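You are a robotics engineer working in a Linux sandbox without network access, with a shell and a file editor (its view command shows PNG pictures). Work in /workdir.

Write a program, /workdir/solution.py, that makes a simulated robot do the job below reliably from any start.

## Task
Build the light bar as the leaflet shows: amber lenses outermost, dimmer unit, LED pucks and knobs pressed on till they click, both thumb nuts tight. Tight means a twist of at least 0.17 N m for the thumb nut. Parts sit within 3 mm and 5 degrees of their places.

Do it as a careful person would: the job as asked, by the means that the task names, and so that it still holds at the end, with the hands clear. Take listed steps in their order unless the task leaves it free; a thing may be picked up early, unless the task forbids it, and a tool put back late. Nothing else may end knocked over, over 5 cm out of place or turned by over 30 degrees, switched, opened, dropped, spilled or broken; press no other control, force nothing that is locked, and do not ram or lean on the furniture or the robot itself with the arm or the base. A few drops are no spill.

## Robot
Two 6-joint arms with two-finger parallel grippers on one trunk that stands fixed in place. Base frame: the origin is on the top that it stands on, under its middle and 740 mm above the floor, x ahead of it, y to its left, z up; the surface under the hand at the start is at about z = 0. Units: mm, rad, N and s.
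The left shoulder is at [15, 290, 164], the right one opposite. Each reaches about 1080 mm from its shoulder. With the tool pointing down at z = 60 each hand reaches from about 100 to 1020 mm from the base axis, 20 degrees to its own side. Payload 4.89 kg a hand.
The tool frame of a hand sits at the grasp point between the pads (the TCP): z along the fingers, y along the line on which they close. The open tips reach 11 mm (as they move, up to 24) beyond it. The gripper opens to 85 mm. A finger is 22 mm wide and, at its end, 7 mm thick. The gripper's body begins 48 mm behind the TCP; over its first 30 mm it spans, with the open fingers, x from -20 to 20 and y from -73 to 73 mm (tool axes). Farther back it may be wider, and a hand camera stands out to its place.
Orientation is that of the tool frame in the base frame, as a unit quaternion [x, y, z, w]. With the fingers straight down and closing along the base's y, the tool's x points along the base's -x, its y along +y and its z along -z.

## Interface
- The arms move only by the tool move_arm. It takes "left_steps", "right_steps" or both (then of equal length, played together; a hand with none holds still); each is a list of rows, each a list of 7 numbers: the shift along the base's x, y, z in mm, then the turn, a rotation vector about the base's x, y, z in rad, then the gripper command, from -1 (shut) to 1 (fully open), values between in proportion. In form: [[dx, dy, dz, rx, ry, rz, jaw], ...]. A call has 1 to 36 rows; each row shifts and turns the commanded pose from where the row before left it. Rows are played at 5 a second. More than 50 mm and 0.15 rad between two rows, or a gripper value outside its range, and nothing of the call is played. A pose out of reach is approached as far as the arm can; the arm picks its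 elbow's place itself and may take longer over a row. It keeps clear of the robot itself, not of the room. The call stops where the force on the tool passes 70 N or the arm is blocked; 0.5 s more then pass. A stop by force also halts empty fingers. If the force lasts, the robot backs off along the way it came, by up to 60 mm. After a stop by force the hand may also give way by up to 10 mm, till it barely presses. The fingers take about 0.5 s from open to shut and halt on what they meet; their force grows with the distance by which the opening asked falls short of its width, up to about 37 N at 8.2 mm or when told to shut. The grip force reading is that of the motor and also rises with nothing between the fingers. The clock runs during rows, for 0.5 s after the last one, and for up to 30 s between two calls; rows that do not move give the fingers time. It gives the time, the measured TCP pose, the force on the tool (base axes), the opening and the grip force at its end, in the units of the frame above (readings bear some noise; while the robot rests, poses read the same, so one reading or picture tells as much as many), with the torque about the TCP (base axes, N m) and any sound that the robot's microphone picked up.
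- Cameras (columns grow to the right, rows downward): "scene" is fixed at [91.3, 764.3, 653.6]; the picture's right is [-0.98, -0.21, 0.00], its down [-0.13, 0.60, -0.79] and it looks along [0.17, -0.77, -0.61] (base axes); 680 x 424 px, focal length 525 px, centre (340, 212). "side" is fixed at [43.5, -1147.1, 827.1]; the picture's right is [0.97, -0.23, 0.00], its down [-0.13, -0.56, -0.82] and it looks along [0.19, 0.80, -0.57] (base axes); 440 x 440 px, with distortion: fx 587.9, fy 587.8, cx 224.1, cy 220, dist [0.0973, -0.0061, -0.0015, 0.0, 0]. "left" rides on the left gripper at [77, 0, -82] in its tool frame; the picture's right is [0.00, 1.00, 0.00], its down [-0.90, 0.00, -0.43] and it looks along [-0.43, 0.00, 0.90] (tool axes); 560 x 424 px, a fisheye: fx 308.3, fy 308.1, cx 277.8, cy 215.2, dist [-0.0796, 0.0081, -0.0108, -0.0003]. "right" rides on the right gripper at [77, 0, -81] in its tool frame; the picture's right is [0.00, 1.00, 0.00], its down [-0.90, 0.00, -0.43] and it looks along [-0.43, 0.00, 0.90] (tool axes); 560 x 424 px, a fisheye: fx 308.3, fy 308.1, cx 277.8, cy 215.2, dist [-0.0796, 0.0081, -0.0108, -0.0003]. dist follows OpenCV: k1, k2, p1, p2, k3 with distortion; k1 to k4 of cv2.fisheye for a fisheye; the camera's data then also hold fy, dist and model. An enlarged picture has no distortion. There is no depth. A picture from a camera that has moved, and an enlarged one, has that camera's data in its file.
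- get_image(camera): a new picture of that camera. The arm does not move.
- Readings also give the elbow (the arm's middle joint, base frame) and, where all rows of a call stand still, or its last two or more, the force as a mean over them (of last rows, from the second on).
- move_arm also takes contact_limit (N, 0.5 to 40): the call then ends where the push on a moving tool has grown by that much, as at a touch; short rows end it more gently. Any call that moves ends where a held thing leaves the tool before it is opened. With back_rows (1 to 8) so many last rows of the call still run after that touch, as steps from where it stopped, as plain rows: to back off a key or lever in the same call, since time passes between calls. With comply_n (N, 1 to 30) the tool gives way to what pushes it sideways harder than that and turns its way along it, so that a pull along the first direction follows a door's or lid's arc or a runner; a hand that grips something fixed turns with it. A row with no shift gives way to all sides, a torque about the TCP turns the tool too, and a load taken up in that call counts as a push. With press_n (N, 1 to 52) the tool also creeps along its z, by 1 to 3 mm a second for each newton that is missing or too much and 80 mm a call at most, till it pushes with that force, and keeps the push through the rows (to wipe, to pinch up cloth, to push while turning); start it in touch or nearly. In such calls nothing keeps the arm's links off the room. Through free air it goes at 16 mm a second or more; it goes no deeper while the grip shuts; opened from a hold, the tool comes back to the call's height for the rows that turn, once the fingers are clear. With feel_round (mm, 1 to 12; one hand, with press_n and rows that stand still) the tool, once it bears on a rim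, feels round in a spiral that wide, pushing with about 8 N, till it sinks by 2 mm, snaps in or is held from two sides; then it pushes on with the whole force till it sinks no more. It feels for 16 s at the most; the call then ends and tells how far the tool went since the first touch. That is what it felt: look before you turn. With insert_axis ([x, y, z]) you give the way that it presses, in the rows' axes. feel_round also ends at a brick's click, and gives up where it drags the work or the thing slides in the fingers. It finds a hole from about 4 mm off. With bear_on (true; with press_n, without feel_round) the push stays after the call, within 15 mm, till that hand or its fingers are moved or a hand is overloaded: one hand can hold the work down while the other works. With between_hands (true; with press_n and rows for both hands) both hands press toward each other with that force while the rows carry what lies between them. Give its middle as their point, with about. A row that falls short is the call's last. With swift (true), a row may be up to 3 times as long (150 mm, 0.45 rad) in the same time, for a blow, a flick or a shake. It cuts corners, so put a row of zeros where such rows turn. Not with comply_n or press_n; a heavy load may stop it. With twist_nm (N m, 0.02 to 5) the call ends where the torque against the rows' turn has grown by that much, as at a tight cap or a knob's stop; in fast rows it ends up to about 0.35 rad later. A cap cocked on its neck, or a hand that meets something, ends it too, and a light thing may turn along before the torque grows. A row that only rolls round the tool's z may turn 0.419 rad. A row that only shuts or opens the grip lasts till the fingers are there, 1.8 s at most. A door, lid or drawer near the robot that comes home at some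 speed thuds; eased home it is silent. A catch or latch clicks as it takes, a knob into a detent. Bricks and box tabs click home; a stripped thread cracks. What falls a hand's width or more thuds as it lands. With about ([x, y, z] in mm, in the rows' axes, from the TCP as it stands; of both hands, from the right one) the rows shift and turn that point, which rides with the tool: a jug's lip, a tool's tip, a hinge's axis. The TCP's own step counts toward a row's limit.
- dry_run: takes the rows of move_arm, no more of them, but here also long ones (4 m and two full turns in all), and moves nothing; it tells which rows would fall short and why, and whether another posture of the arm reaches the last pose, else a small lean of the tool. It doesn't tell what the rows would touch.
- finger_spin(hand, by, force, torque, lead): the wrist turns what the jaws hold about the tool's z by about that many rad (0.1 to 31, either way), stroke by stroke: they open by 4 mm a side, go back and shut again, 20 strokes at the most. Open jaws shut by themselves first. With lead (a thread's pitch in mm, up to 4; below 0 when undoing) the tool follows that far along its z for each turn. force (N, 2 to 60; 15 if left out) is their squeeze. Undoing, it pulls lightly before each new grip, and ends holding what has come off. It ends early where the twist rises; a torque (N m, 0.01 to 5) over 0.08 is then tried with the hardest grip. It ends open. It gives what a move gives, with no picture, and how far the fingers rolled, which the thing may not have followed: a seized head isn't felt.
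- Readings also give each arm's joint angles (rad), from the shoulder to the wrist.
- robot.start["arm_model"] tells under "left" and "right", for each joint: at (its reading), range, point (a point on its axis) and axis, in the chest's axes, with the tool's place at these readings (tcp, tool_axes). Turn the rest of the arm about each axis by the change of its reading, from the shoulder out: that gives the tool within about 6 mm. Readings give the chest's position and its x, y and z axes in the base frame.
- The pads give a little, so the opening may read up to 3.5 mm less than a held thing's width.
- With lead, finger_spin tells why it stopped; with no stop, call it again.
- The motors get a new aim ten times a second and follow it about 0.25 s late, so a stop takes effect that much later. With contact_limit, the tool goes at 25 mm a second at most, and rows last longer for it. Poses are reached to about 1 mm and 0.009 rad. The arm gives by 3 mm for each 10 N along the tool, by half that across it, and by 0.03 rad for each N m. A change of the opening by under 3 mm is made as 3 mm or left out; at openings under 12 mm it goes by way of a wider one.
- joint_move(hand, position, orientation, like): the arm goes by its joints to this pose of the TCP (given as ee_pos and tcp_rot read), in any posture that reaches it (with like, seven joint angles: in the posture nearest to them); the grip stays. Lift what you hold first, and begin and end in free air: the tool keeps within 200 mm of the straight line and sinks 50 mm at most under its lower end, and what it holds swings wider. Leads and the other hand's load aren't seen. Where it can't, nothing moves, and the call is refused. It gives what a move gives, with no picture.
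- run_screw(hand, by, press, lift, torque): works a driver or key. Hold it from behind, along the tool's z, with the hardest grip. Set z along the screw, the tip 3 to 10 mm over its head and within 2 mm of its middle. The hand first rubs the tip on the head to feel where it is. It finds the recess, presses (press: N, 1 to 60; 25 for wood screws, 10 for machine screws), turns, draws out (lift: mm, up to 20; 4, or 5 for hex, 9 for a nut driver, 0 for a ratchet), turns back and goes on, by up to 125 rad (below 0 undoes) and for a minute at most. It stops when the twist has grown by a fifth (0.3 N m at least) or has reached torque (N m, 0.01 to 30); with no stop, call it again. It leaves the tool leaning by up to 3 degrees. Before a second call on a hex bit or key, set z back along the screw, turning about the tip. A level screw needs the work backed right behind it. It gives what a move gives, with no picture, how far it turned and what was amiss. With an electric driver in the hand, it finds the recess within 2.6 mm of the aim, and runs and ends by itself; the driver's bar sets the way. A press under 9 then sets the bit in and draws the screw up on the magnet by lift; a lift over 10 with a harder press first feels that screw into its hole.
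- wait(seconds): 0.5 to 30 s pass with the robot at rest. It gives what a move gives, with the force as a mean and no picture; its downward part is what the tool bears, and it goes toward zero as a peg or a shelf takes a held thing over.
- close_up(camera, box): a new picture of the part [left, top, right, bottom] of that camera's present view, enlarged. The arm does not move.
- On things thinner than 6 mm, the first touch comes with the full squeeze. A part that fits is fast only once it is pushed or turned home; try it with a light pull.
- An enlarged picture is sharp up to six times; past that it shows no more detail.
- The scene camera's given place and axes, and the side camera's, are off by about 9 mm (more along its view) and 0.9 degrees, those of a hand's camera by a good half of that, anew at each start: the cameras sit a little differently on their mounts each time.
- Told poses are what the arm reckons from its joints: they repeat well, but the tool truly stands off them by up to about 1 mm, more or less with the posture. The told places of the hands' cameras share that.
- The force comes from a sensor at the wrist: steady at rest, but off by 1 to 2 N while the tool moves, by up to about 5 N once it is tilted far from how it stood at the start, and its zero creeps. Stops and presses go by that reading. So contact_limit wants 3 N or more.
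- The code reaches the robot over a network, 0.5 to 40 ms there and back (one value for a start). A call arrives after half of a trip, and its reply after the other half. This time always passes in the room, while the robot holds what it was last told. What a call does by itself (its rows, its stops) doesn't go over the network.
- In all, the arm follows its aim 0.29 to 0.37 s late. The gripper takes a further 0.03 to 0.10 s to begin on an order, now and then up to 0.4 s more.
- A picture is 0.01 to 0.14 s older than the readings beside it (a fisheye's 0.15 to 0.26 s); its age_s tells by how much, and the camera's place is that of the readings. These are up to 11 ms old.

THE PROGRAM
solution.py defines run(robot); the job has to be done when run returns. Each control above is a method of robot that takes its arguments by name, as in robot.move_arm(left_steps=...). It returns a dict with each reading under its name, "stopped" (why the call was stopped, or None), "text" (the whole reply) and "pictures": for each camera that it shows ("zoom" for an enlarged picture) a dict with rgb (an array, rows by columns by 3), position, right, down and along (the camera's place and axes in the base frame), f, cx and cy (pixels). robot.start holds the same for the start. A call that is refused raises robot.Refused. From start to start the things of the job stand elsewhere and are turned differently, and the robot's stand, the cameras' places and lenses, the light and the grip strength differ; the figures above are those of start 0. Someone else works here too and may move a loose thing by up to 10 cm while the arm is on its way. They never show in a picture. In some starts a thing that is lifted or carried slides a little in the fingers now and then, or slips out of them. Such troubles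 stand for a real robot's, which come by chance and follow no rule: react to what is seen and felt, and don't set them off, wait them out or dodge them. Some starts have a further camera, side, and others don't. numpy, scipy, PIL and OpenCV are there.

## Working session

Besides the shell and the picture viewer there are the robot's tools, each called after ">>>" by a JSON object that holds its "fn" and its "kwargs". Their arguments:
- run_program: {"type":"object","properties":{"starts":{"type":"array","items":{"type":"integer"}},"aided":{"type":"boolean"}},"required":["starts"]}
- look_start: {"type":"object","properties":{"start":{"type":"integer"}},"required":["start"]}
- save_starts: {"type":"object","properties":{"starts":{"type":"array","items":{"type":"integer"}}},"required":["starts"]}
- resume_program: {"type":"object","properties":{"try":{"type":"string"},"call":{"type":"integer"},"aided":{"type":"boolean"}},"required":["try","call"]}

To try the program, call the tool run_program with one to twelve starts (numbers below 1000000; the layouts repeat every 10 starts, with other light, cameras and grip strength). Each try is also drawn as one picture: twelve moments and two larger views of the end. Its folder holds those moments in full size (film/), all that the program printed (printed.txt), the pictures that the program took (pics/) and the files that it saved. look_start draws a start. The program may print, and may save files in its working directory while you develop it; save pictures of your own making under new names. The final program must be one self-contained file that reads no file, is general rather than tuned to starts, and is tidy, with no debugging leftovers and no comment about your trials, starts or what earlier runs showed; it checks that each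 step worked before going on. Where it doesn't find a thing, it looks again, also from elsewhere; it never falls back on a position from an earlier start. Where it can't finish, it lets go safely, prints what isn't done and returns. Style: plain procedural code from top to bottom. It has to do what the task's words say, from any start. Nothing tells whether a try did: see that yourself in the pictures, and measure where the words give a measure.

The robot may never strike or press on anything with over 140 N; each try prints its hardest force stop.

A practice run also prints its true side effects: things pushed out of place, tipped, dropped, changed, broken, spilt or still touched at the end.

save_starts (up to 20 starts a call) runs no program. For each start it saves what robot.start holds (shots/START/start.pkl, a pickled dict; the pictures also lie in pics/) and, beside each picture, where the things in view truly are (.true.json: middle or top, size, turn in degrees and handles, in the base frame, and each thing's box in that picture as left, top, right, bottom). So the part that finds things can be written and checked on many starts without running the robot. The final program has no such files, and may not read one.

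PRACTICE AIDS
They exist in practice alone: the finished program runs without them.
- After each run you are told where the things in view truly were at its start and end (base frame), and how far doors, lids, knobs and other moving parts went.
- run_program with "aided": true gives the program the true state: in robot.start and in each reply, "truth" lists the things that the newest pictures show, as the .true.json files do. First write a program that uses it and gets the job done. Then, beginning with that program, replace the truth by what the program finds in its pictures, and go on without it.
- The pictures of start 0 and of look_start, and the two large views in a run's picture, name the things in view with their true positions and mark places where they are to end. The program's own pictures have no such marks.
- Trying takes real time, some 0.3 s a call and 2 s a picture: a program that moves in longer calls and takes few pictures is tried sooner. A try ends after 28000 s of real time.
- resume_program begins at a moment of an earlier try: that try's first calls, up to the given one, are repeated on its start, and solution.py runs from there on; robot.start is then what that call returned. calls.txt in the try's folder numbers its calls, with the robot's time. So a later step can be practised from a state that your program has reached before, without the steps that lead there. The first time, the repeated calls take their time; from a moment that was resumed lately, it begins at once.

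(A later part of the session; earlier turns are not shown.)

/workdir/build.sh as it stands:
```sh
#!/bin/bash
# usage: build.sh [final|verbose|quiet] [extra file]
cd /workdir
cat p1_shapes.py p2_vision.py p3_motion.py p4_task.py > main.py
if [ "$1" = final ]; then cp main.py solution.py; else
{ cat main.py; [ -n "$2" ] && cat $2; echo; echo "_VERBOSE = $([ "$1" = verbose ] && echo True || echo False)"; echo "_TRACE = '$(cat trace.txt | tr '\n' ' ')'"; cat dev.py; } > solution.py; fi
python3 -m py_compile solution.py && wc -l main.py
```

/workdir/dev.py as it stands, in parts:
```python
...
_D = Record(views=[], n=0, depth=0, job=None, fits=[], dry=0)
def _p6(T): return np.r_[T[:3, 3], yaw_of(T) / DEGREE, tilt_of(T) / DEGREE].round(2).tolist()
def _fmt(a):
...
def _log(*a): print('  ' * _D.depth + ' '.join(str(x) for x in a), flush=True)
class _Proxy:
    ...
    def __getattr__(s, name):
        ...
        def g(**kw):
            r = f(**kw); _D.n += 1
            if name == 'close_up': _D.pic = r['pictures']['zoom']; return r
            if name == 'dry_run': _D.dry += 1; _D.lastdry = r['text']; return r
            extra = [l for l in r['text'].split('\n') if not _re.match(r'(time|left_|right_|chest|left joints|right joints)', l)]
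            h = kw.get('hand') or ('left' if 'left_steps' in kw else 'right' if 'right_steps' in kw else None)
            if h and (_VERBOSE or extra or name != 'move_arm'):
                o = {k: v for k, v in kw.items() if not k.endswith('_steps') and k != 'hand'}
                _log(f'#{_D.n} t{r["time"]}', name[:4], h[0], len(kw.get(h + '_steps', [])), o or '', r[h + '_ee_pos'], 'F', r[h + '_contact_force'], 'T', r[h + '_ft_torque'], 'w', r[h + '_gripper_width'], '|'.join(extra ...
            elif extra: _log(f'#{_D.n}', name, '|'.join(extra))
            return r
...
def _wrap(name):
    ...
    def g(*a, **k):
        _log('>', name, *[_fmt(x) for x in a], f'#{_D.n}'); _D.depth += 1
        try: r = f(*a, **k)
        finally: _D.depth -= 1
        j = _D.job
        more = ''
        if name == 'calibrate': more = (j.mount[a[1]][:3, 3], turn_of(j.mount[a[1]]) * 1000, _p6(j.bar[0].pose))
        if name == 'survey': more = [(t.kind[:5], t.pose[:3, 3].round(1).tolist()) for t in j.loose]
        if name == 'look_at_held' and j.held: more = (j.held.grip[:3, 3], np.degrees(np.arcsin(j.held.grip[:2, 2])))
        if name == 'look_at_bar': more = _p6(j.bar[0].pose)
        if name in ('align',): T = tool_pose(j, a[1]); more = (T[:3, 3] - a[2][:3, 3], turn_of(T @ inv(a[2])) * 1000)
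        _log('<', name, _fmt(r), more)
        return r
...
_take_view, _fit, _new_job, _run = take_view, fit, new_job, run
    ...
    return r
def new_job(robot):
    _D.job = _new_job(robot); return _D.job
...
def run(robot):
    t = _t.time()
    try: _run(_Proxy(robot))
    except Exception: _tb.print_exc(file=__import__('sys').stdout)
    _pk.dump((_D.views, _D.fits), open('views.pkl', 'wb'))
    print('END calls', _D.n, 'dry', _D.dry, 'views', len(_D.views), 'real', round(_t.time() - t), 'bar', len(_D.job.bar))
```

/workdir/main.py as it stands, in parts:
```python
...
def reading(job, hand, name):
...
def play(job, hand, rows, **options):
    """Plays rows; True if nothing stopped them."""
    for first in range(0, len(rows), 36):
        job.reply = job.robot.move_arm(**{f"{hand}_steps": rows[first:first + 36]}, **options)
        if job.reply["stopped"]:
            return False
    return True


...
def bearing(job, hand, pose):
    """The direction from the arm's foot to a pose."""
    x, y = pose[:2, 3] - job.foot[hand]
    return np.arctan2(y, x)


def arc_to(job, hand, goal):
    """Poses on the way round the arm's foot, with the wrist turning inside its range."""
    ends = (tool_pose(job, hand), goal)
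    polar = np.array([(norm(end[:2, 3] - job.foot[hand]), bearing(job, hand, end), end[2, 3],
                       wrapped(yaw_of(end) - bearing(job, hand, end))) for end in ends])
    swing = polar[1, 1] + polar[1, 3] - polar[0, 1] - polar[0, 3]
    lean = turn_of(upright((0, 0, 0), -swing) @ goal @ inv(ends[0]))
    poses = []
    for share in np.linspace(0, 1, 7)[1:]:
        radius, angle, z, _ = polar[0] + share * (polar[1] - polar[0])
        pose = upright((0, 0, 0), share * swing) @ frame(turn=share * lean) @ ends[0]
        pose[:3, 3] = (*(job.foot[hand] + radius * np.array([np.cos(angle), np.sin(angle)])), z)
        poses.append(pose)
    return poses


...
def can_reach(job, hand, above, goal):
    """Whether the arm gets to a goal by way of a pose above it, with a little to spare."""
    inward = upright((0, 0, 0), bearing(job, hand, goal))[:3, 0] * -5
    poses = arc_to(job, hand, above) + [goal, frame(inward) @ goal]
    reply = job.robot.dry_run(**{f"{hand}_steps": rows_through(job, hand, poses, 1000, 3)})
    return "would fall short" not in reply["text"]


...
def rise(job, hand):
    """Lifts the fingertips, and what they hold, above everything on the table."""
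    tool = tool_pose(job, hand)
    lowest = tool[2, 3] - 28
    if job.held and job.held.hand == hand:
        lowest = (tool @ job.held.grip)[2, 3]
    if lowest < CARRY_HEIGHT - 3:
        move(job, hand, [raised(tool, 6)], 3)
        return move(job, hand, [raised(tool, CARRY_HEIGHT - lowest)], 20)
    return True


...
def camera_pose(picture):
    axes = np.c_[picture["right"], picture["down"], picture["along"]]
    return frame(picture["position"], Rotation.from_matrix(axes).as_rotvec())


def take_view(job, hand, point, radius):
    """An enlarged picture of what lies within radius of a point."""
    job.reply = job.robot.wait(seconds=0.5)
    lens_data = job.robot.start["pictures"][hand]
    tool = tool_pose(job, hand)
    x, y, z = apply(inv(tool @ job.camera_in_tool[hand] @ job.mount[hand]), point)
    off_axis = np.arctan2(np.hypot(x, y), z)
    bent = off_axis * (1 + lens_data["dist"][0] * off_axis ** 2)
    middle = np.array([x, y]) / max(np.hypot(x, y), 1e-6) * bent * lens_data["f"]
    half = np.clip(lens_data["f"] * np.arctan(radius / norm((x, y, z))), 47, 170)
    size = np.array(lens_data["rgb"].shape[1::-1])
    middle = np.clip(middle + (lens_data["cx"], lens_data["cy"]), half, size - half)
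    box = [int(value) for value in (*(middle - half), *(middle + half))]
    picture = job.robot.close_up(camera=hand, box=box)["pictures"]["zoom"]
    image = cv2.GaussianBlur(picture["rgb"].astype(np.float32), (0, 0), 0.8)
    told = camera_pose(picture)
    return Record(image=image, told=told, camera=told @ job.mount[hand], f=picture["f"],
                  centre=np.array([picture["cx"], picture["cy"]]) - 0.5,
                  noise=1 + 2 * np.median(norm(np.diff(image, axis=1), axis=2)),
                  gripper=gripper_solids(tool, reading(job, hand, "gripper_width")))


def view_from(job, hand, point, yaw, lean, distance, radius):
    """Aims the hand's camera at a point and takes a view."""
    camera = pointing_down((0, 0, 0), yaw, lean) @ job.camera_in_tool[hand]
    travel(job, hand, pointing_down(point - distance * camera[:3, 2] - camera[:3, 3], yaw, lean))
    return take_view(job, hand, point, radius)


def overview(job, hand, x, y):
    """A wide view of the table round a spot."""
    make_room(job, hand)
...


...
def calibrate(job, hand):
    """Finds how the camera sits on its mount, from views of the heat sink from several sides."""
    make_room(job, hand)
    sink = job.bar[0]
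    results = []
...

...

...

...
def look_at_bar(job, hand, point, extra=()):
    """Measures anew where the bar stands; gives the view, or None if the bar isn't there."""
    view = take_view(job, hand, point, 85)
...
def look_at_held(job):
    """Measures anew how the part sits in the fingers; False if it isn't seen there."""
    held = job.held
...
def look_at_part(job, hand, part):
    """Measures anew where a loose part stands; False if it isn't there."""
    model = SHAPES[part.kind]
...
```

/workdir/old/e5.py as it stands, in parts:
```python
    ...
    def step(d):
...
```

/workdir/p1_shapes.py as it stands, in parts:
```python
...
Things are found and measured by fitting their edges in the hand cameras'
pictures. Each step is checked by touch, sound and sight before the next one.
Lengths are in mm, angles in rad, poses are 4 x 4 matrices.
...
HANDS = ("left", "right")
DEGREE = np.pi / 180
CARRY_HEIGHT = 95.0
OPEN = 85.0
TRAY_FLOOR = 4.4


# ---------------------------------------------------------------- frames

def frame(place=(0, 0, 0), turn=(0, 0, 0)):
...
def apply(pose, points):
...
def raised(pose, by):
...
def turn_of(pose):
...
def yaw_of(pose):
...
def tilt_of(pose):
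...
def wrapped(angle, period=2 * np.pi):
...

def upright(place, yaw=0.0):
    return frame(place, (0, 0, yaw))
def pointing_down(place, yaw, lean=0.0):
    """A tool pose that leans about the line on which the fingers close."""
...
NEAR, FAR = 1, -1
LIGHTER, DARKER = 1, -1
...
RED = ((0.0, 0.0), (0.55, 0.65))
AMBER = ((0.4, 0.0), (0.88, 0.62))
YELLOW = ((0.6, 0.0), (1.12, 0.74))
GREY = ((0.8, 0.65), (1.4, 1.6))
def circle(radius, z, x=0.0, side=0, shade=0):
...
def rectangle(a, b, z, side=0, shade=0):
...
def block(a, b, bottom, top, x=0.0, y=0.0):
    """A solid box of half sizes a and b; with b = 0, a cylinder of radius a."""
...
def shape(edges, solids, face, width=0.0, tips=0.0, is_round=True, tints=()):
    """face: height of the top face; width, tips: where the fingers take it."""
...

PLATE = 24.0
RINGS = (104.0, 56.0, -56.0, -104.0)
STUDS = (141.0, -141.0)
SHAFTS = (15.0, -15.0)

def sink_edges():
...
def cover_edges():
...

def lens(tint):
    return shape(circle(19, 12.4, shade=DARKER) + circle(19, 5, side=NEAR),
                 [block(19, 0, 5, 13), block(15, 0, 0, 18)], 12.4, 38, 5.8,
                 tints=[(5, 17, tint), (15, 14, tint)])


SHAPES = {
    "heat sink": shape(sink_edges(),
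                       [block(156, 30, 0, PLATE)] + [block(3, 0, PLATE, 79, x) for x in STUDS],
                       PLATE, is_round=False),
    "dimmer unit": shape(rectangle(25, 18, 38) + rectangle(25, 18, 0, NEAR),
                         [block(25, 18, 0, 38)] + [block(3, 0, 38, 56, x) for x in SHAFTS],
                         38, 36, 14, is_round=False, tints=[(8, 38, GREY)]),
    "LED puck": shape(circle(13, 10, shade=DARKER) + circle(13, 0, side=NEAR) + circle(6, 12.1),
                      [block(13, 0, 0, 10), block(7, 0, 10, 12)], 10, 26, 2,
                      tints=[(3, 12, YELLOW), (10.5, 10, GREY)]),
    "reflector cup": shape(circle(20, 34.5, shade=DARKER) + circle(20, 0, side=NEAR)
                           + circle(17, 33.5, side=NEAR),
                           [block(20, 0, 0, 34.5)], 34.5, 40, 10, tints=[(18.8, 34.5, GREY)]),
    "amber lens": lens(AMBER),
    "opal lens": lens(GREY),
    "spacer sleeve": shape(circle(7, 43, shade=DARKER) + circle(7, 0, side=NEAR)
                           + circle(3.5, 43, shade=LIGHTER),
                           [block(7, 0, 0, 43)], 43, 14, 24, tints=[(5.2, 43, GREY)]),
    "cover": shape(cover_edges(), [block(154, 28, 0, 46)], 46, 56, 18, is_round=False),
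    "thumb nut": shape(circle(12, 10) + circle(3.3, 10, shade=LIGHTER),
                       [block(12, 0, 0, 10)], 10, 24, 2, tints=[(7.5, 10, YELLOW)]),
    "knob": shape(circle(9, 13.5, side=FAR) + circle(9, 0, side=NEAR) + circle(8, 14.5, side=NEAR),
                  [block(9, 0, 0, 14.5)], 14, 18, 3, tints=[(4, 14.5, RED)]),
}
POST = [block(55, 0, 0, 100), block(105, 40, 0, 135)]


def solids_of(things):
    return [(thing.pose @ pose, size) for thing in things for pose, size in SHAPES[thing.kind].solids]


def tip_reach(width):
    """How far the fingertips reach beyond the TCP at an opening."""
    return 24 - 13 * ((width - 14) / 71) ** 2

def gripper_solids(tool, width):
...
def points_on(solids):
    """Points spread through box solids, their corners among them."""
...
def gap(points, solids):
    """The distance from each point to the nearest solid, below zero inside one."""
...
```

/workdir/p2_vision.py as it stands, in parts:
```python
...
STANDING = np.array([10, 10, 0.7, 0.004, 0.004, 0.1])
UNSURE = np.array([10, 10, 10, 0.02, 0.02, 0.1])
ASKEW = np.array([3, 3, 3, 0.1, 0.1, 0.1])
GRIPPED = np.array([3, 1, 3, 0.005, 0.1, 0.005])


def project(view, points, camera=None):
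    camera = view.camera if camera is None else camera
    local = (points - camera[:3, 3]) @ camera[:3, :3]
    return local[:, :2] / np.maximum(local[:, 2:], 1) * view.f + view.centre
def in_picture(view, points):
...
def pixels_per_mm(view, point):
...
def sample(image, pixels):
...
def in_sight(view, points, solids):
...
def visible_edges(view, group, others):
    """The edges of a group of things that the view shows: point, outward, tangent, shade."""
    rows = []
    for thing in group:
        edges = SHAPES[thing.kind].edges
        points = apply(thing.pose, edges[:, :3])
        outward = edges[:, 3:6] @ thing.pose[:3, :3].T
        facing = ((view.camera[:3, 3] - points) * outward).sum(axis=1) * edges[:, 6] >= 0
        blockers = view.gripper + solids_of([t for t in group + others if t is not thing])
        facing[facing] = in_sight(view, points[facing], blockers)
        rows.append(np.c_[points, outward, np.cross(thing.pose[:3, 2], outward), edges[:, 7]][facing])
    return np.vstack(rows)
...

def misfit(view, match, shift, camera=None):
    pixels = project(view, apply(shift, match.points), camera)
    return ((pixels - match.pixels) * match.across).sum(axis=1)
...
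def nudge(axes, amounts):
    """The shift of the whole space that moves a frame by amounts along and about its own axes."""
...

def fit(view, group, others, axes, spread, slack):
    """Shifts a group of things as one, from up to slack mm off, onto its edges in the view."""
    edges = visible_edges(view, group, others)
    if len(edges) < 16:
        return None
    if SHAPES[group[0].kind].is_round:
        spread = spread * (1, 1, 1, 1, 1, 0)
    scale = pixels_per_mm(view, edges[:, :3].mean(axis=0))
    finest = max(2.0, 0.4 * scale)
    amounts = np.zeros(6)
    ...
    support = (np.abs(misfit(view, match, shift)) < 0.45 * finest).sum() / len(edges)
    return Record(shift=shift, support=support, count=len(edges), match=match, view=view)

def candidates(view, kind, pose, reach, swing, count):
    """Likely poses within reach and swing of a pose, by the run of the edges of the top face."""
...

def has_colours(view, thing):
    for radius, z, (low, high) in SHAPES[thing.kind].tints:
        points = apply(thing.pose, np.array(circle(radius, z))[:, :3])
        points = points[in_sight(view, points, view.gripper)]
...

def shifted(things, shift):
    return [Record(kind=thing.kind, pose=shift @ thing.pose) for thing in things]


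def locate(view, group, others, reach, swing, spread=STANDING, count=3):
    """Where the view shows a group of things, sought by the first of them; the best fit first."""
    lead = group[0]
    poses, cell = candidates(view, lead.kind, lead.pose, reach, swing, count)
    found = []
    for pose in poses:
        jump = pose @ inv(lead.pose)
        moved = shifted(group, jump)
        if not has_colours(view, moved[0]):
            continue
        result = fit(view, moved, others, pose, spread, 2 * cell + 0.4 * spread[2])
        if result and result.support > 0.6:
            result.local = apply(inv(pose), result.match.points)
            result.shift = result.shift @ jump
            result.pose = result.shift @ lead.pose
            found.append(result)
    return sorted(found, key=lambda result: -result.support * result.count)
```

```bash
cd /workdir && mkdir -p old/v1 && cp p?_*.py dev.py old/v1/ && python3 - <<'EOF'
s=open('p1_shapes.py').read()
a=s.index('def lens(tint):'); b=s.index('def solids_of')
s=s[:a]+'''def lens(tint):
    return shape(circle(19, 13.4) + circle(19, 6, side=NEAR),
                 [block(19, 0, 6, 13.4), block(15, 0, 0, 17.5)], 13.4, 38, 7,
                 tints=[(6, 17, tint), (15, 15, tint)])


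SHAPES = {
    "heat sink": shape(sink_edges(),
                       [block(156, 30, 0, PLATE)] + [block(3, 0, PLATE, STUD_TOP, x) for x in STUDS],
                       PLATE, is_round=False),
    "peg": shape(circle(2.1, 0) + circle(3.05, -1), [block(3, 0, -9, 0)], 0),
    "dimmer unit": shape(rectangle(25, 18, 38) + rectangle(25, 18, 0.4, NEAR),
                         [block(25, 18, 0, 38)] + [block(3, 0, 38, 56, x) for x in SHAFTS],
                         38, 36, 14, is_round=False, tints=[(8, 38, GREY)]),
    "LED puck": shape(circle(13, 10.5) + circle(6, 12.6) + circle(13, 0.8, side=NEAR),
                      [block(13, 0, 0, 10.5), block(7, 0, 10.5, 12.6)], 10.5, 26, 3,
                      tints=[(3, 12.6, YELLOW), (10.5, 10.5, GREY)]),
    "reflector cup": shape(circle(20, 34.5) + circle(17, 33.5, side=NEAR) + circle(20, 0, side=NEAR),
                           [block(20, 0, 0, 34.5)], 34.5, 40, 10, tints=[(18.8, 34.5, GREY)]),
    "amber lens": lens(AMBER),
    "opal lens": lens(GREY),
    "spacer sleeve": shape(circle(7, 43) + circle(3.53, 43, shade=LIGHTER) + circle(7, 0, side=NEAR),
                           [block(7, 0, 0, 43)], 43, 14, 24, tints=[(5.2, 43, GREY)]),
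    "cover": shape(cover_edges(), [block(154, 28, 0, 46)], 46, 56, 18, is_round=False),
    "thumb nut": shape(circle(12, 13) + circle(3.35, 13, shade=LIGHTER) + circle(12.1, 4.3, side=NEAR),
                       [block(12, 0, 0, 13)], 13, 24, 3, tints=[(7.5, 13, YELLOW)]),
    "knob": shape(circle(9, 14.1, side=FAR) + circle(8, 15, side=NEAR) + circle(9, 0.15, side=NEAR),
                  [block(9, 0, 0, 15)], 14.5, 18, 3, tints=[(4, 15, RED)]),
}
POST = [block(55, 0, 0, 100), block(105, 40, 0, 135)]


def thing(kind, pose):
    return Record(kind=kind, pose=pose)


def without(things, one):
    return [other for other in things if other is not one]


'''+s[b:]
s=s.replace('''PLATE = 24.0
''','''PLATE = 24.0
STUD_TOP = 79.0
SHAFT_TOP = 80.0
''')
s=s.replace('''TRAY_FLOOR = 4.4
''','''TRAY_FLOOR = 4.4
TRAY_RIM = 13.0
NUT_TORQUE = 0.25
''')
s=s.replace('''def upright(place, yaw=0.0):''','''def change_between(start, end):
    """The shift and the turn, in base axes, that lead from one pose to another."""
    return np.r_[end[:3, 3] - start[:3, 3], turn_of(end @ inv(start))]


def upright(place, yaw=0.0):''')
s=s.replace('''    return [(thing.pose @ pose, size) for thing in things for pose, size in SHAPES[thing.kind].solids]''','''    return [(one.pose @ pose, size) for one in things for pose, size in SHAPES[one.kind].solids]''')
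open('p1_shapes.py','w').write(s)

s=open('p2_vision.py').read()
s=s.replace('''ASKEW = np.array([3, 3, 3, 0.1, 0.1, 0.1])
''','''ASKEW = np.array([3, 3, 3, 0.1, 0.1, 0.1])
LOOSE_FIT = np.array([1, 1, 0.01, 0.001, 0.001, 0.001])
''')
s=s.replace('''    for thing in group:
        edges = SHAPES[thing.kind].edges
        points = apply(thing.pose, edges[:, :3])
        outward = edges[:, 3:6] @ thing.pose[:3, :3].T
        facing = ((view.camera[:3, 3] - points) * outward).sum(axis=1) * edges[:, 6] >= 0
        blockers = view.gripper + solids_of([t for t in group + others if t is not thing])
        facing[facing] = in_sight(view, points[facing], blockers)
        rows.append(np.c_[points, outward, np.cross(thing.pose[:3, 2], outward), edges[:, 7]][facing])''','''    for one in group:
        edges = SHAPES[one.kind].edges
        points = apply(one.pose, edges[:, :3])
        outward = edges[:, 3:6] @ one.pose[:3, :3].T
        facing = ((view.camera[:3, 3] - points) * outward).sum(axis=1) * edges[:, 6] >= 0
        blockers = view.gripper + solids_of(without(group + others, one))
        facing[facing] = in_sight(view, points[facing], blockers)
        rows.append(np.c_[points, outward, np.cross(one.pose[:3, 2], outward), edges[:, 7]][facing])''')
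s=s.replace('''def misfit(view, match, shift, camera=None):
    pixels = project(view, apply(shift, match.points), camera)''','''def misfit(view, match, shift):
    pixels = project(view, apply(shift, match.points))''')
s=s.replace('''def project(view, points, camera=None):
    camera = view.camera if camera is None else camera
    local = (points - camera[:3, 3]) @ camera[:3, :3]''','''def project(view, points):
    local = (points - view.camera[:3, 3]) @ view.camera[:3, :3]''')
s=s.replace('''    """Shifts a group of things as one, from up to slack mm off, onto its edges in the view."""
    edges = visible_edges(view, group, others)
    if len(edges) < 16:
        return None
    if SHAPES[group[0].kind].is_round:''','''    """Shifts a group of things as one, from up to slack mm off, onto its edges in the view.

    The support is the share of its edges that are found there.
    """
    edges = visible_edges(view, group, others)
    if len(edges) < 16:
        return Record(shift=np.eye(4), pose=group[0].pose, support=0.0, count=0)
    if SHAPES[group[0].kind].is_round:''')
s=s.replace('''    return Record(shift=shift, support=support, count=len(edges), match=match, view=view)''','''    return Record(shift=shift, pose=shift @ group[0].pose, support=support, count=len(edges))''')
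s=s.replace('''def has_colours(view, thing):
    for radius, z, (low, high) in SHAPES[thing.kind].tints:
        points = apply(thing.pose, np.array(circle(radius, z))[:, :3])''','''def has_colours(view, part):
    for radius, z, (low, high) in SHAPES[part.kind].tints:
        points = apply(part.pose, np.array(circle(radius, z))[:, :3])''')
a=s.index('def shifted')
s=s[:a]+'''def shifted(things, shift):
    return [thing(one.kind, shift @ one.pose) for one in things]


def locate(view, group, others, reach, swing, spread=STANDING, count=2, pivot=np.eye(4)):
    """Where the view shows a group of things, sought by the first of them; the best fit first."""
    lead = group[0]
    poses, cell = candidates(view, lead.kind, lead.pose, reach, swing, count)
    found = []
    for pose in poses:
        moved = shifted(group, pose @ inv(lead.pose))
        if has_colours(view, moved[0]):
            result = fit(view, moved, others, pose @ pivot, spread, 2 * cell + 0.4 * spread[2])
            if result.support > 0.6:
                found.append(result)
    return sorted(found, key=lambda result: -result.support * result.count)


def find_trays(views):
    """The blue trays that the views show, as solids."""
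    cell = 2.0
    xs, ys = np.arange(0, 600, cell), np.arange(-700, 700, cell)
    points = np.stack(np.meshgrid(xs, ys, [TRAY_RIM]), -1).reshape(-1, 3)
    is_blue = np.zeros((len(ys), len(xs)), np.uint8)
    for view in views:
        red, green, blue = sample(view.image, project(view, points).reshape(*is_blue.shape, 2)).transpose(2, 0, 1)
        is_blue |= (blue > 2 * red) & (blue > 1.4 * green) & in_picture(view, points).reshape(is_blue.shape)
    is_blue = cv2.morphologyEx(is_blue, cv2.MORPH_OPEN, np.ones((3, 3), np.uint8))
    trays = []
    for outline in cv2.findContours(is_blue, cv2.RETR_EXTERNAL, cv2.CHAIN_APPROX_SIMPLE)[0]:
        middle, sides, angle = cv2.minAreaRect(outline)
        a, b = np.array(sides) * cell / 2
        if min(a, b) > 100:
            place = (*(np.array(middle) * cell + (xs[0], ys[0])), TRAY_RIM / 2)
            trays.append((upright(place, angle * DEGREE), (a, b, TRAY_RIM / 2)))
    return trays


def walls_of(trays):
    walls = []
    for pose, (a, b, height) in trays:
        for sign in (1, -1):
            walls += [(pose @ frame((sign * (a - 4), 0, 0)), (4, b, height)),
                      (pose @ frame((0, sign * (b - 4), 0)), (a, 4, height))]
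    return walls


'''
open('p2_vision.py','w').write(s)
EOF
cat > p3_motion.py <<'EOF'
# ---------------------------------------------------------------- moving

def note(job, reply):
    job.reply = reply
    job.clicked |= "snap" in reply["text"] or "click" in reply["text"]


def tool_pose(job, hand):
    return frame(job.reply[f"{hand}_ee_pos"], Rotation.from_quat(job.reply[f"{hand}_tcp_rot"]).as_rotvec())


def opening(job, hand):
    return job.reply[f"{hand}_gripper_width"]


def is_at(job, hand, goal, tolerance):
    return norm(change_between(tool_pose(job, hand), goal) * (1, 1, 1, 80, 80, 80)) < tolerance


def rows_through(job, hand, poses, step, turn_step):
    start = job.aim[hand] if is_at(job, hand, job.aim[hand], 2) else tool_pose(job, hand)
    rows = []
    for pose in poses:
        change = change_between(start, pose)
        count = int(max(norm(change[:3]) / step, norm(change[3:]) / turn_step)) + 1
        rows += [(change / count).tolist() + [job.jaw[hand]]] * count
        start = pose
    return rows


def play(job, hand, rows, **options):
    """Plays rows; True if nothing stopped them."""
    for first in range(0, len(rows), 36):
        note(job, job.robot.move_arm(**{f"{hand}_steps": rows[first:first + 36]}, **options))
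        if job.reply["stopped"]:
            return False
    return True


def move(job, hand, poses, step=30.0, **options):
    """Moves through poses. The joints go in small steps, so the aim is averaged with the reading."""
    done = play(job, hand, rows_through(job, hand, poses, step, 0.12), **options)
    error = 0.3 * change_between(poses[-1], tool_pose(job, hand))
    job.aim[hand] = frame(turn=error[3:]) @ poses[-1]
    job.aim[hand][:3, 3] = poses[-1][:3, 3] + error[:3]
    return done


def stand_still(job, hand, count, **options):
    return play(job, hand, [[0.0] * 6 + [job.jaw[hand]]] * count, **options)


def set_jaw(job, hand, width):
    """Sets the opening for the moves to come."""
    job.jaw[hand] = float(np.clip(2 * width / OPEN - 1, -1, 1))


def open_to(job, hand, width):
    set_jaw(job, hand, width)
    stand_still(job, hand, 3)
    return opening(job, hand)


def bearing(job, hand, pose):
    """The direction from the arm's foot to a pose."""
    x, y = pose[:2, 3] - job.foot[hand]
    return np.arctan2(y, x)


def arc_to(job, hand, goal):
    """Poses on the way round the arm's foot, with the wrist turning inside its range."""
    ends = (tool_pose(job, hand), goal)
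    polar = np.array([(norm(end[:2, 3] - job.foot[hand]), bearing(job, hand, end), end[2, 3],
                       wrapped(yaw_of(end) - bearing(job, hand, end))) for end in ends])
    swing = polar[1, 1] + polar[1, 3] - polar[0, 1] - polar[0, 3]
    lean = turn_of(upright((0, 0, 0), -swing) @ goal @ inv(ends[0]))
    poses = []
    for share in np.linspace(0, 1, 7)[1:]:
        radius, angle, z, _ = polar[0] + share * (polar[1] - polar[0])
        pose = upright((0, 0, 0), share * swing) @ frame(turn=share * lean) @ ends[0]
        pose[:3, 3] = (*(job.foot[hand] + radius * np.array([np.cos(angle), np.sin(angle)])), z)
        poses.append(pose)
    return poses


def travel(job, hand, goal):
    return move(job, hand, arc_to(job, hand, goal)) and is_at(job, hand, goal, 5)


def can_reach(job, hand, above, goal):
    """Whether the arm gets to a goal by way of a pose above it, with a little to spare."""
    inward = upright((0, 0, 0), bearing(job, hand, goal))[:3, 0] * -5
    poses = arc_to(job, hand, above) + [goal, frame(inward) @ goal]
    reply = job.robot.dry_run(**{f"{hand}_steps": rows_through(job, hand, poses, 1000, 3)})
    return "would fall short" not in reply["text"]


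def held_things(job):
    if not job.held:
        return []
    return [thing(job.held.kind, tool_pose(job, job.held.hand) @ job.held.grip)]


def still_holds(job):
    """Whether the part is still between the fingers; forgets it if not."""
    if job.held and opening(job, job.held.hand) < 0.5 * SHAPES[job.held.kind].width:
        job.held = None
    return job.held is not None


def rise(job, hand):
    """Lifts the fingertips, and what they hold, above everything on the table."""
    tool = tool_pose(job, hand)
    lowest = tool[2, 3] - 28
    if job.held and job.held.hand == hand:
        lowest = held_things(job)[0].pose[2, 3]
    if lowest < CARRY_HEIGHT - 3:
        move(job, hand, [raised(tool, by) for by in (2, 6, 14, max(CARRY_HEIGHT - lowest, 14))], 20)


def side_of(hand):
    return 1 if hand == "left" else -1


def park(job, hand):
    goal = pointing_down((340, 400 * side_of(hand), 340), 0, 10 * DEGREE)
    if not is_at(job, hand, goal, 10):
        rise(job, hand)
        travel(job, hand, goal)


def make_room(job, hand):
    park(job, HANDS[hand == "left"])


def obstacles(job):
    return POST + walls_of(job.trays) + solids_of(job.bar + job.loose)


def roomiest(job, hand, options, width, point):
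    """Of pairs of a tool pose and a cost, the roomy, cheap and reachable pose for work at a point."""
    solids = [solid for solid in obstacles(job) if 1.5 < gap(point[None], [solid])[0] < 200]
    ranked = []
    for tool, cost in options:
        room = gap(points_on(gripper_solids(tool, width)), solids).min()
        twist = abs(wrapped(yaw_of(tool) - bearing(job, hand, tool) + 0.25 * side_of(hand)))
        if room > 1.5 and twist < 2.6:
            ranked.append((cost + twist + 0.5 * max(0, 8 - room), tool))
    for _, tool in sorted(ranked, key=lambda entry: entry[0])[:12]:
        if can_reach(job, hand, raised(tool, CARRY_HEIGHT - point[2]), tool):
            return tool
    return None


# ---------------------------------------------------------------- looking

def camera_pose(picture):
    axes = np.c_[picture["right"], picture["down"], picture["along"]]
    return frame(picture["position"], Rotation.from_matrix(axes).as_rotvec())


def take_view(job, hand, point, radius):
    """An enlarged picture of what lies within radius of a point."""
    note(job, job.robot.wait(seconds=0.5))
    optics = job.robot.start["pictures"][hand]
    tool = tool_pose(job, hand)
    x, y, z = apply(inv(tool @ job.camera_in_tool[hand] @ job.mount[hand]), point)
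    off_axis = np.arctan2(np.hypot(x, y), z)
    bent = off_axis * (1 + optics["dist"][0] * off_axis ** 2)
    middle = np.array([x, y]) / max(np.hypot(x, y), 1e-6) * bent * optics["f"]
    half = np.clip(optics["f"] * np.arctan(radius / norm((x, y, z))), 47, 170)
    size = np.array(optics["rgb"].shape[1::-1])
    middle = np.clip(middle + (optics["cx"], optics["cy"]), half, size - half)
    box = [int(value) for value in (*(middle - half), *(middle + half))]
    picture = job.robot.close_up(camera=hand, box=box)["pictures"]["zoom"]
    image = cv2.GaussianBlur(picture["rgb"].astype(np.float32), (0, 0), 0.8)
    return Record(image=image, camera=camera_pose(picture) @ job.mount[hand], f=picture["f"],
                  centre=np.array([picture["cx"], picture["cy"]]) - 0.5,
                  noise=1 + 2 * np.median(norm(np.diff(image, axis=1), axis=2)),
                  gripper=gripper_solids(tool, opening(job, hand)))


def view_from(job, hand, point, yaw, lean, distance, radius):
    """Aims the hand's camera at a point and takes a view."""
    camera = pointing_down((0, 0, 0), yaw, lean) @ job.camera_in_tool[hand]
    travel(job, hand, pointing_down(point - distance * camera[:3, 2] - camera[:3, 3], yaw, lean))
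    return take_view(job, hand, point, radius)


def overview(job, hand, x, y):
    """A wide view of the table round a spot."""
    make_room(job, hand)
    rise(job, hand)
    if not job.held:
        set_jaw(job, hand, OPEN)
    travel(job, hand, pointing_down((x + 70, y, 350), 0, 10 * DEGREE))
    return take_view(job, hand, (x, y, 0), 240)


def find_bar(job, hands):
    """Seeks the bar, as far as it is built, in wide views; True if it is found."""
    lead = next((one for one in job.bar if one.kind == "cover"), job.bar[0])
    for x, y in ((290, 60), (290, 230), (290, -230), (400, 0)):
        for hand in hands:
            view = overview(job, hand, x, y * side_of(hand))
            guess = upright((x, y * side_of(hand), 0), yaw_of(lead.pose)) @ inv(job.bar[0].pose)
            group = shifted([lead] + without(job.bar, lead), guess)
            for result in locate(view, group, held_things(job), 260, np.pi / 2, UNSURE):
                pose = upright((*result.pose[:2, 3], lead.pose[2, 3]), yaw_of(result.pose))
                job.bar = shifted(job.bar, pose @ inv(lead.pose))
                return True
    return False


def calibrate(job, hand):
    """Finds how the camera sits on its mount, from views of the heat sink from several sides."""
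    make_room(job, hand)
    sink = job.bar[0]
    sightings = []
    for twist, lean in ((0, 35), (70, 0), (0, 0), (-70, 0), (-70, 30)):
        yaw = bearing(job, hand, sink.pose) - twist * DEGREE * side_of(hand)
        view = view_from(job, hand, apply(sink.pose, (0, 0, PLATE)), yaw, lean * DEGREE, 250, 120)
        for result in locate(view, [sink], [], 30, 0.06, UNSURE)[:1]:
            sightings.append((view.camera, inv(view.camera) @ result.pose))

    def poses(x):
        return sink.pose @ upright(x[:3], x[3] / 100), frame(x[4:7], x[7:] / 100)

    def errors(x):
        pose, mount = poses(x)
        return np.ravel([change_between(pose, camera @ mount @ seen) / np.repeat((0.4, 0.003), 3)
                         for camera, seen in sightings])

    if len(sightings) < 4:
        return False
    spread = (10, 10, 0.5, 10, 6, 6, 6, 0.6, 0.6, 0.6)
    x = least_squares(lambda x: np.r_[errors(x), x / spread], np.zeros(10), loss="soft_l1").x
    if np.median(np.abs(errors(x))) > 2:
        return False
    pose, mount = poses(x)
    job.bar = shifted(job.bar, raised(pose, -pose[2, 3]) @ inv(sink.pose))
    job.mount[hand] = job.mount[hand] @ mount
    return True


def floor_at(job, place):
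    in_tray = gap(np.array([[*place[:2], TRAY_FLOOR]]), job.trays)[0] < 0
    return TRAY_FLOOR if in_tray else 0.0


def survey(job):
    """Lists the trays and the loose parts anew, from wide views of the whole bench."""
    spots = [(hand, y * side_of(hand)) for hand in HANDS for y in (400, 130)]
    views = [overview(job, hand, 300, y) for hand, y in spots]
    job.trays = find_trays(views)
    found = []
    for view, (_, y) in zip(views, spots):
        for kind in sorted({step.kind for step in job.steps}):
            guess = thing(kind, upright((300, y, 0 if kind == "cover" else TRAY_FLOOR), np.pi / 2))
            results = locate(view, [guess], job.bar, 240, np.pi / 2, count=10 if SHAPES[kind].is_round else 2)
            found += [(result.support * result.count, kind, result.pose) for result in results]
    job.loose = []
    for _, kind, pose in sorted(found, key=lambda entry: -entry[0]):
        place = np.array([*pose[:2, 3], floor_at(job, pose[:3, 3])])
        if gap(raised(pose, 5)[None, :3, 3], solids_of(job.bar + job.loose))[0] > 5:
            job.loose.append(thing(kind, upright(place, yaw_of(pose))))


def look_at_bar(job, hand, point):
    """Measures anew where the bar stands; gives the view, or None if the bar isn't there."""
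    view = take_view(job, hand, point, 85)
    bar = shifted(job.bar, frame((0, 0, -job.bar[0].pose[2, 3])))
    others = job.loose + held_things(job)
    for slack in (2.5, 6):
        result = fit(view, bar, others, upright(point), STANDING, slack)
        place = apply(result.shift, point)
        if result.support > 0.6 and abs(place[2] - point[2]) < 3:
            job.bar = shifted(bar, upright(place, yaw_of(result.shift)) @ frame(-point))
            return view
    return None


def look_at_part(job, hand, part):
    """Measures anew where a loose part stands; False if it isn't there."""
    model = SHAPES[part.kind]
    view = take_view(job, hand, apply(part.pose, (0, 0, model.face)), min(model.radius + 20, 110))
    others = without(job.bar + job.loose, part)
    found = locate(view, [part], others, 8, 0.1) or locate(view, [part], others, 8, 0.1, ASKEW)
    if found:
        part.pose = upright(found[0].pose[:3, 3], yaw_of(found[0].pose))
    return bool(found)


def look_at_held(job):
    """Measures anew how the part sits in the fingers; False if it isn't seen there."""
    held = job.held
    model = SHAPES[held.kind]
    if held.kind == "cover":
        middle, radius = apply(tool_pose(job, held.hand), (60, 0, -5)), 80
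    else:
        middle = apply(held_things(job)[0].pose, (0, 0, model.face / 2))
        radius = np.hypot(model.radius, model.face / 2) + 8
    view = take_view(job, held.hand, middle, radius)
    tool, part = tool_pose(job, held.hand), held_things(job)[0]
    pivot = upright((0, 0, model.tips + 7), yaw_of(inv(part.pose) @ tool))
    results = [fit(view, [part], [], part.pose @ pivot, GRIPPED, 1.5)]
    if results[0].support < 0.85:
        for tilt in np.arange(-24, 25, 12) * DEGREE:
            turned = shifted([part], nudge(part.pose @ pivot, np.array([0, 0, 0, 0, tilt, 0])))
            results += locate(view, turned, [], 10, 0, GRIPPED, 1, pivot)
    best = max(results, key=lambda result: result.support)
    if best.support > 0.6:
        held.grip = inv(tool) @ best.pose
    return best.support > 0.6


EOF
cat > p4_task.py <<'EOF'
# ---------------------------------------------------------------- planning

def bearer_of(job, step):
    """The thing on the bar that takes a step's part."""
    place = apply(job.bar[0].pose, (step.x, 0, step.z))
    return min((one for one in job.bar if one.kind == step.on), key=lambda one: norm(one.pose[:3, 3] - place))


def seat_of(job, step):
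    seat = job.bar[0].pose @ frame((step.x, 0, step.z))
    if step.on != "heat sink":
        seat[:2, 3] = bearer_of(job, step).pose[:2, 3]
    return seat


def placing_pose(seat, spin, grip):
    return seat @ upright((0, 0, 0), spin) @ inv(grip)


def plan_placing(job, hand, kind, grip, seat):
    """The turn of a gripped part on a seat that leaves the gripper most room, or None."""
    spins = np.arange(0, 360, 15 if SHAPES[kind].is_round else 180) * DEGREE
    options = [(placing_pose(seat, spin, grip), 0) for spin in spins]
    tool = roomiest(job, hand, options, SHAPES[kind].width + 12, seat[:3, 3])
    return None if tool is None else yaw_of(inv(seat) @ tool @ grip)


def suits(kind, grip):
    """A nut has to sit on the axis about which the wrist turns it."""
    return kind != "thumb nut" or (np.pi - tilt_of(grip) < 3 * DEGREE and norm(grip[:2, 3]) < 1.8)


def grip_width(part, tool):
    lengthwise = part.kind == "dimmer unit" and abs(part.pose[:3, 0] @ tool[:3, 1]) > 0.7
    return 50.0 if lengthwise else SHAPES[part.kind].width


def grasp_pose(part, turn, lean):
    """The tool pose that sets the lowest corner of the fingertips at the part's gripping height."""
    tool = pointing_down(part.pose[:3, 3] + (0, 0, SHAPES[part.kind].tips + 14), yaw_of(part.pose) + turn, lean)
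    depth = (14 - 11 * np.sin(lean)) / np.cos(lean)
    return tool @ frame((0, 0, depth - tip_reach(grip_width(part, tool))))


def plan_grasp(job, part, step):
    """The most upright grasp from which a part can be fitted, else any: hand, turn and lean."""
    turns = np.arange(0, 360, 15 if SHAPES[part.kind].is_round else 180 if part.kind == "cover" else 90)
    fallback = None
    for hand in sorted(HANDS, key=lambda hand: -side_of(hand) * part.pose[1, 3]):
        make_room(job, hand)
        rise(job, hand)
        for lean in np.arange(0, 46, 7.5) * DEGREE:
            tools = [grasp_pose(part, turn * DEGREE, lean) for turn in turns]
            options = [(tool, 3 * sum(norm(apply(tool, (0, 20, 0)) - spot) < 12 for spot in job.misses))
                       for tool in tools]
            width = max(grip_width(part, tool) for tool in tools) + 12
            tool = roomiest(job, hand, options, width, part.pose[:3, 3])
            if tool is None:
                continue
            plan = (hand, yaw_of(tool) - yaw_of(part.pose), lean)
            grip = inv(tool) @ part.pose
            if suits(part.kind, grip) and plan_placing(job, hand, part.kind, grip, seat_of(job, step)) is not None:
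                return plan
            fallback = fallback or plan
            if part.kind == "thumb nut":
                break
    return fallback


# ---------------------------------------------------------------- handling a part

def pick(job, part, step):
    """Takes a loose part up to the carrying height; True if it is in the hand."""
    plan = plan_grasp(job, part, step)
    if plan is None:
        return False
    hand, turn, lean = plan
    make_room(job, hand)
    goal = grasp_pose(part, turn, lean)
    width = grip_width(part, goal)
    clear = SHAPES[part.kind].face - SHAPES[part.kind].tips + 10
    set_jaw(job, hand, width + 12)
    if (travel(job, hand, raised(goal, max(CARRY_HEIGHT - part.pose[2, 3], clear)))
            and move(job, hand, [raised(goal, clear)], 5, contact_limit=6) and look_at_part(job, hand, part)):
        goal = grasp_pose(part, turn, lean)
        if not move(job, hand, [raised(goal, clear - 4), goal], 2.5, contact_limit=4):
            job.misses += list(apply(goal, [(0, 20, 0), (0, -20, 0)]))
        elif abs(open_to(job, hand, 0) - width + 1.5) < 3.5:
            job.loose = without(job.loose, part)
            job.held = Record(kind=part.kind, hand=hand, grip=inv(tool_pose(job, hand)) @ part.pose, came_from=part.pose)
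            rise(job, hand)
            return still_holds(job)
        open_to(job, hand, width + 12)
    rise(job, hand)
    return False


def let_go(job):
    hand = job.held.hand
    open_to(job, hand, opening(job, hand) + 12)
    job.held = None
    rise(job, hand)


def free_spots(job):
    """Places where the held part can stand, those that both hands reach first."""
    if not SHAPES[job.held.kind].is_round and job.held.came_from[2, 3] < PLATE / 2:
        return [job.held.came_from]
    places = np.stack(np.meshgrid(np.arange(240, 430, 10), np.arange(-450, 451, 10), [8]), -1).reshape(-1, 3)
    places = places[gap(places, obstacles(job)) > SHAPES[job.held.kind].radius + 20]
    places = sorted(places, key=lambda place: norm(place[:2] - (380, 0)))[:60:10]
    return [upright((x, y, floor_at(job, (x, y))), np.pi / 2) for x, y, _ in places]


def set_down(job):
    """Stands the held part on a free spot, to be taken anew."""
    hand, kind = job.held.hand, job.held.kind
    rise(job, hand)
    look_at_held(job)
    for spot in free_spots(job):
        spin = plan_placing(job, hand, kind, job.held.grip, spot)
        if spin is not None:
            goal = placing_pose(spot, spin, job.held.grip)
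            if travel(job, hand, raised(goal, CARRY_HEIGHT - spot[2, 3])):
                move(job, hand, [raised(goal, 8)], 5, contact_limit=6)
                move(job, hand, [raised(goal, -6)], 1.0, contact_limit=4)
                job.loose.insert(0, thing(kind, spot @ upright((0, 0, 0), spin)))
                let_go(job)
                return


def hover_by_seat(job, step):
    """Brings the held part next to its seat and measures the seat; gives the part's turn on it."""
    held = job.held
    for _ in range(3):
        seat = seat_of(job, step)
        spin = plan_placing(job, held.hand, step.kind, held.grip, seat)
        if spin is None:
            return None
        above = raised(placing_pose(seat, spin, held.grip), CARRY_HEIGHT - seat[2, 3])
        aside = seat[:3, 1] * np.sign(seat[0, 1]) * 100 if step.kind == "cover" else above[:3, 0] * (-25, -25, 0)
        travel(job, held.hand, frame(aside) @ above)
        if not still_holds(job):
            return None
        view = look_at_bar(job, held.hand, seat[:3, 3])
        if view:
            bearer = bearer_of(job, step)
            if step.on != "heat sink":
                others = without(job.bar, bearer) + held_things(job)
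                result = fit(view, [bearer], others, bearer.pose, LOOSE_FIT, 1.2)
                if result.support > 0.6:
                    bearer.pose[:2, 3] = result.pose[:2, 3]
            return spin
        find_bar(job, [held.hand])
    return None


def lower_onto_seat(job, step):
    """Sets the held part into its seat; True if it went in as deep as it should."""
    held = job.held
    hand = held.hand
    for offset in ((0, 0), (0, 0), (0.9, 0), (-0.9, 0), (0, 0.9), (0, -0.9)):
        spin = hover_by_seat(job, step) if suits(step.kind, held.grip) else None
        if spin is None:
            return False
        seat = seat_of(job, step) @ frame((*offset, 0))
        move(job, hand, [raised(placing_pose(seat, spin, held.grip), CARRY_HEIGHT - seat[2, 3])])
        move(job, hand, [raised(placing_pose(seat, spin, held.grip), step.entry + 8)], 5, contact_limit=6)
        if not (still_holds(job) and look_at_held(job) and suits(step.kind, held.grip)):
            return False
        goal = placing_pose(seat, spin, held.grip)
        move(job, hand, [raised(goal, step.entry + 3)], 3, contact_limit=6)
        move(job, hand, [raised(goal, -6)], 1.0, contact_limit=step.push)
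        if not still_holds(job):
            return False
        if tool_pose(job, hand)[2, 3] - goal[2, 3] < step.rest:
            return True
        rise(job, hand)
    return False


def tighten(job):
    """Screws the held nut down; True once the twist has twice risen to the torque asked."""
    stops = 0
    for _ in range(7):
        note(job, job.robot.finger_spin(hand=job.held.hand, by=31, force=20, torque=NUT_TORQUE, lead=1.0))
        stops += "rose to the torque asked" in job.reply["text"]
        if stops == 2:
            return True
    return False


def press_home(job, hand, step):
    """Pushes a part straight down with the fingertips; True once it has clicked."""
    seat = seat_of(job, step)
    width = 14 if step.kind == "dimmer unit" else 0
    top = apply(seat, (0, 0, SHAPES[step.kind].face + 2 + tip_reach(width)))
    options = [(pointing_down(top, yaw_of(seat) + turn), 0) for turn in (0, np.pi)]
    for hand in (hand, HANDS[hand == "left"]):
        make_room(job, hand)
        goal = roomiest(job, hand, options, width, seat[:3, 3])
        if goal is not None:
            break
    else:
        return False
    set_jaw(job, hand, width)
    if not travel(job, hand, raised(goal, max(CARRY_HEIGHT + 28 - goal[2, 3], 15))):
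        return False
    for force in (34, 48):
        if not job.clicked:
            move(job, hand, [raised(goal, 6)], 5, contact_limit=6)
            move(job, hand, [raised(goal, -5)], 1.0, contact_limit=4)
            stand_still(job, hand, 12, press_n=force)
            move(job, hand, [raised(tool_pose(job, hand), 0.35 * force + 6)], 5)
    rise(job, hand)
    return job.clicked


def inspect(job, hand, step):
    """Looks at a step's seat; gives the part that is seen there, or None, and whether it sits well."""
    height = step.rest / 2 if step.clicks and not job.clicked else 0
    job.bar.append(thing(step.kind, raised(seat_of(job, step), height)))
    view = look_at_bar(job, hand, apply(job.bar[-1].pose, (0, 0, SHAPES[step.kind].face / 2)))
    part = job.bar.pop()
    if not view:
        return None, False
    others = job.bar if step.kind != "cover" else []
    result = fit(view, [part], others, part.pose, ASKEW, 2.0)
    if result.support < 0.6 or not has_colours(view, thing(step.kind, result.pose)):
        return None, False
    points = visible_edges(view, [part], others)[:, :3]
    strays = norm(project(view, apply(result.shift, points)) - project(view, points), axis=1)
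    return thing(step.kind, result.pose), strays.max() < 2.0 * pixels_per_mm(view, part.pose[:3, 3])


# ---------------------------------------------------------------- the job

def add_to_bar(job, step):
    job.bar.append(thing(step.kind, seat_of(job, step)))
    if step.kind == "dimmer unit":
        job.bar += [thing("peg", job.bar[0].pose @ frame((x, 0, SHAFT_TOP))) for x in SHAFTS]


def install(job, step):
    """Fits one part; True once it is seen in its seat, and has clicked or is tight where it must."""
    for _ in range(7):
        job.clicked = False
        parts = [part for part in job.loose if part.kind == step.kind]
        if job.held or not parts or not pick(job, parts[0], step):
            survey(job)
            continue
        hand = job.held.hand
        if lower_onto_seat(job, step):
            if step.kind == "thumb nut" and not tighten(job):
                let_go(job)
                return False
            let_go(job)
        elif still_holds(job):
            set_down(job)
            continue
        rise(job, hand)
        part, sits_well = inspect(job, hand, step)
        if sits_well and (not step.clicks or press_home(job, hand, step)):
            add_to_bar(job, step)
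            return True
        if part:
            job.loose.insert(0, thing(part.kind, upright(part.pose[:3, 3], yaw_of(part.pose))))
        else:
            survey(job)
    return False


def leaflet_steps():
    """Each part in the leaflet's order: what takes it, its places along the bar, its height,
    how far above that it begins to go in and may come to rest, and whether it clicks."""
    table = [("dimmer unit", "heat sink", (0.0,), PLATE, 5, 4.5, True),
             ("LED puck", "heat sink", RINGS, PLATE, 4, 3.5, True),
             ("reflector cup", "heat sink", RINGS, PLATE, 5, 1.8, False),
             ("amber lens", "reflector cup", RINGS[::3], PLATE + 28.5, 6, 2.5, False),
             ("opal lens", "reflector cup", RINGS[1:3], PLATE + 28.5, 6, 2.5, False),
             ("spacer sleeve", "peg", STUDS, PLATE, 55, 4, False),
             ("cover", "heat sink", (0.0,), PLATE, 12, 4, False),
             ("thumb nut", "peg", STUDS, PLATE + 46, 9, 8, False),
             ("knob", "peg", SHAFTS, PLATE + 47, 9, 5, True)]
    return [Record(kind=kind, on=on, x=x, z=z, entry=entry, rest=rest, clicks=clicks, push=10)
            for kind, on, places, z, entry, rest, clicks in table for x in places]


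def new_job(robot):
    start = robot.start
    job = Record(robot=robot, reply=start, steps=leaflet_steps(), loose=[], trays=[], misses=[],
                 held=None, clicked=False, jaw={}, aim={}, foot={}, mount={}, camera_in_tool={})
    bare_sink = [thing("heat sink", np.eye(4))] + [thing("peg", frame((x, 0, STUD_TOP))) for x in STUDS]
    job.bar = shifted(bare_sink, upright((0, 0, 0), np.pi / 2))
    for hand in HANDS:
        job.jaw[hand] = 1.0
        job.aim[hand] = tool_pose(job, hand)
        job.foot[hand] = np.array(start["arm_model"][hand]["point"][0][:2]) + start["chest position"][:2]
        job.mount[hand] = np.eye(4)
        job.camera_in_tool[hand] = inv(tool_pose(job, hand)) @ camera_pose(start["pictures"][hand])
    return job


def build(job):
    """Works through the leaflet, taking each step off the list when it is done."""
    for hand in HANDS:
        park(job, hand)
    if not find_bar(job, HANDS):
        print("The heat sink was not found.")
        return
    for hand in HANDS:
        if not (calibrate(job, hand) or find_bar(job, HANDS) and calibrate(job, hand)):
            print(f"The {hand} camera could not be calibrated.")
            return
    survey(job)
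    while job.steps and install(job, job.steps[0]):
        job.steps.pop(0)


def run(robot):
    job = new_job(robot)
    try:
        build(job)
    except robot.Refused as refusal:
        print("A call was refused:", refusal)
    if still_holds(job):
        set_down(job)
    for hand in HANDS:
        park(job, hand)
    if job.steps:
        print("Not done:", ", ".join(step.kind for step in job.steps))
    else:
        print("The light bar is built.")


EOF
python3 - <<'EOF'
s=open('/workdir/dev.py').read()
a=s.index('def fit(view'); b=s.index('def new_job')
s=s[:a]+'''_match_edges = match_edges
def match_edges(*a):
    _D.match = _match_edges(*a); return _D.match
def fit(view, group, others, axes, spread, slack):
    r = _fit(view, group, others, axes, spread, slack); m = getattr(_D, 'match', None)
    if r.count:
        d = inv(axes) @ r.shift @ axes
        _D.fits.append((view.id, [(t.kind, r.shift @ t.pose) for t in group], r.support, r.count, project(view, apply(r.shift, m.points)), m.pixels))
        if _D.views[view.id]['by'] != 'overview': _log('fit v%d' % view.id, group[0].kind, len(group), 'sup %.2f/%d' % (r.support, r.count), d[:3, 3], turn_of(d) / DEGREE, 'res %.2f' % np.median(abs(misfit(view, m, r.shift))) if len(m.points) else '')
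    elif _D.views[view.id]['by'] != 'overview': _log('fit v%d' % view.id, group[0].kind, 'None')
    return r
_move = move
def move(job, hand, poses, step=30.0, **o):
    r = _move(job, hand, poses, step, **o)
    if step <= 3 and o:
        c = change_between(poses[-1], tool_pose(job, hand))
        _log('err', 'done' if r else 'STOP', c[:3], c[3:] * 1000, 'F', job.reply[hand + '_contact_force'])
    return r
'''+s[b:]
s=s.replace("        if name in ('align',): T = tool_pose(j, a[1]); more = (T[:3, 3] - a[2][:3, 3], turn_of(T @ inv(a[2])) * 1000)\n","        if name == 'survey': more = (more, [(_p6(p), np.round(s_).tolist()) for p, s_ in j.trays])\n")
s=s.replace("'|'.join(extra))\n            elif","'|'.join(extra)[:330])\n            elif")
s=s.replace("            extra = [l","            if name == 'finger_spin' and not hasattr(_D, 'keys'): _D.keys = 1; _log([k for k in r if not _re.match('left|right', k)])\n            extra = [l")
s=s.replace("extra = [l for l in r['text']","extra = [l.replace('the force on the tool changed by as much as was asked', 'contact').split('; the commanded pose now')[0] for l in r['text']")
s=s.replace("_log('>', name, *[_fmt(x) for x in a], f'#{_D.n}')","_log('>', name, *[_fmt(x) for x in a], f'#{_D.n}', 'real%d' % (_t.time() - _D.t0))")
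s=s.replace("    t = _t.time()\n","    t = _D.t0 = _t.time()\n")
open('/workdir/dev.py','w').write(s)
EOF
echo install pick plan_grasp plan_placing hover_by_seat lower_onto_seat look_at_held look_at_bar look_at_part press_home tighten inspect calibrate survey find_bar set_down > trace.txt; ./build.sh verbose
```

```text
1079 main.py
```

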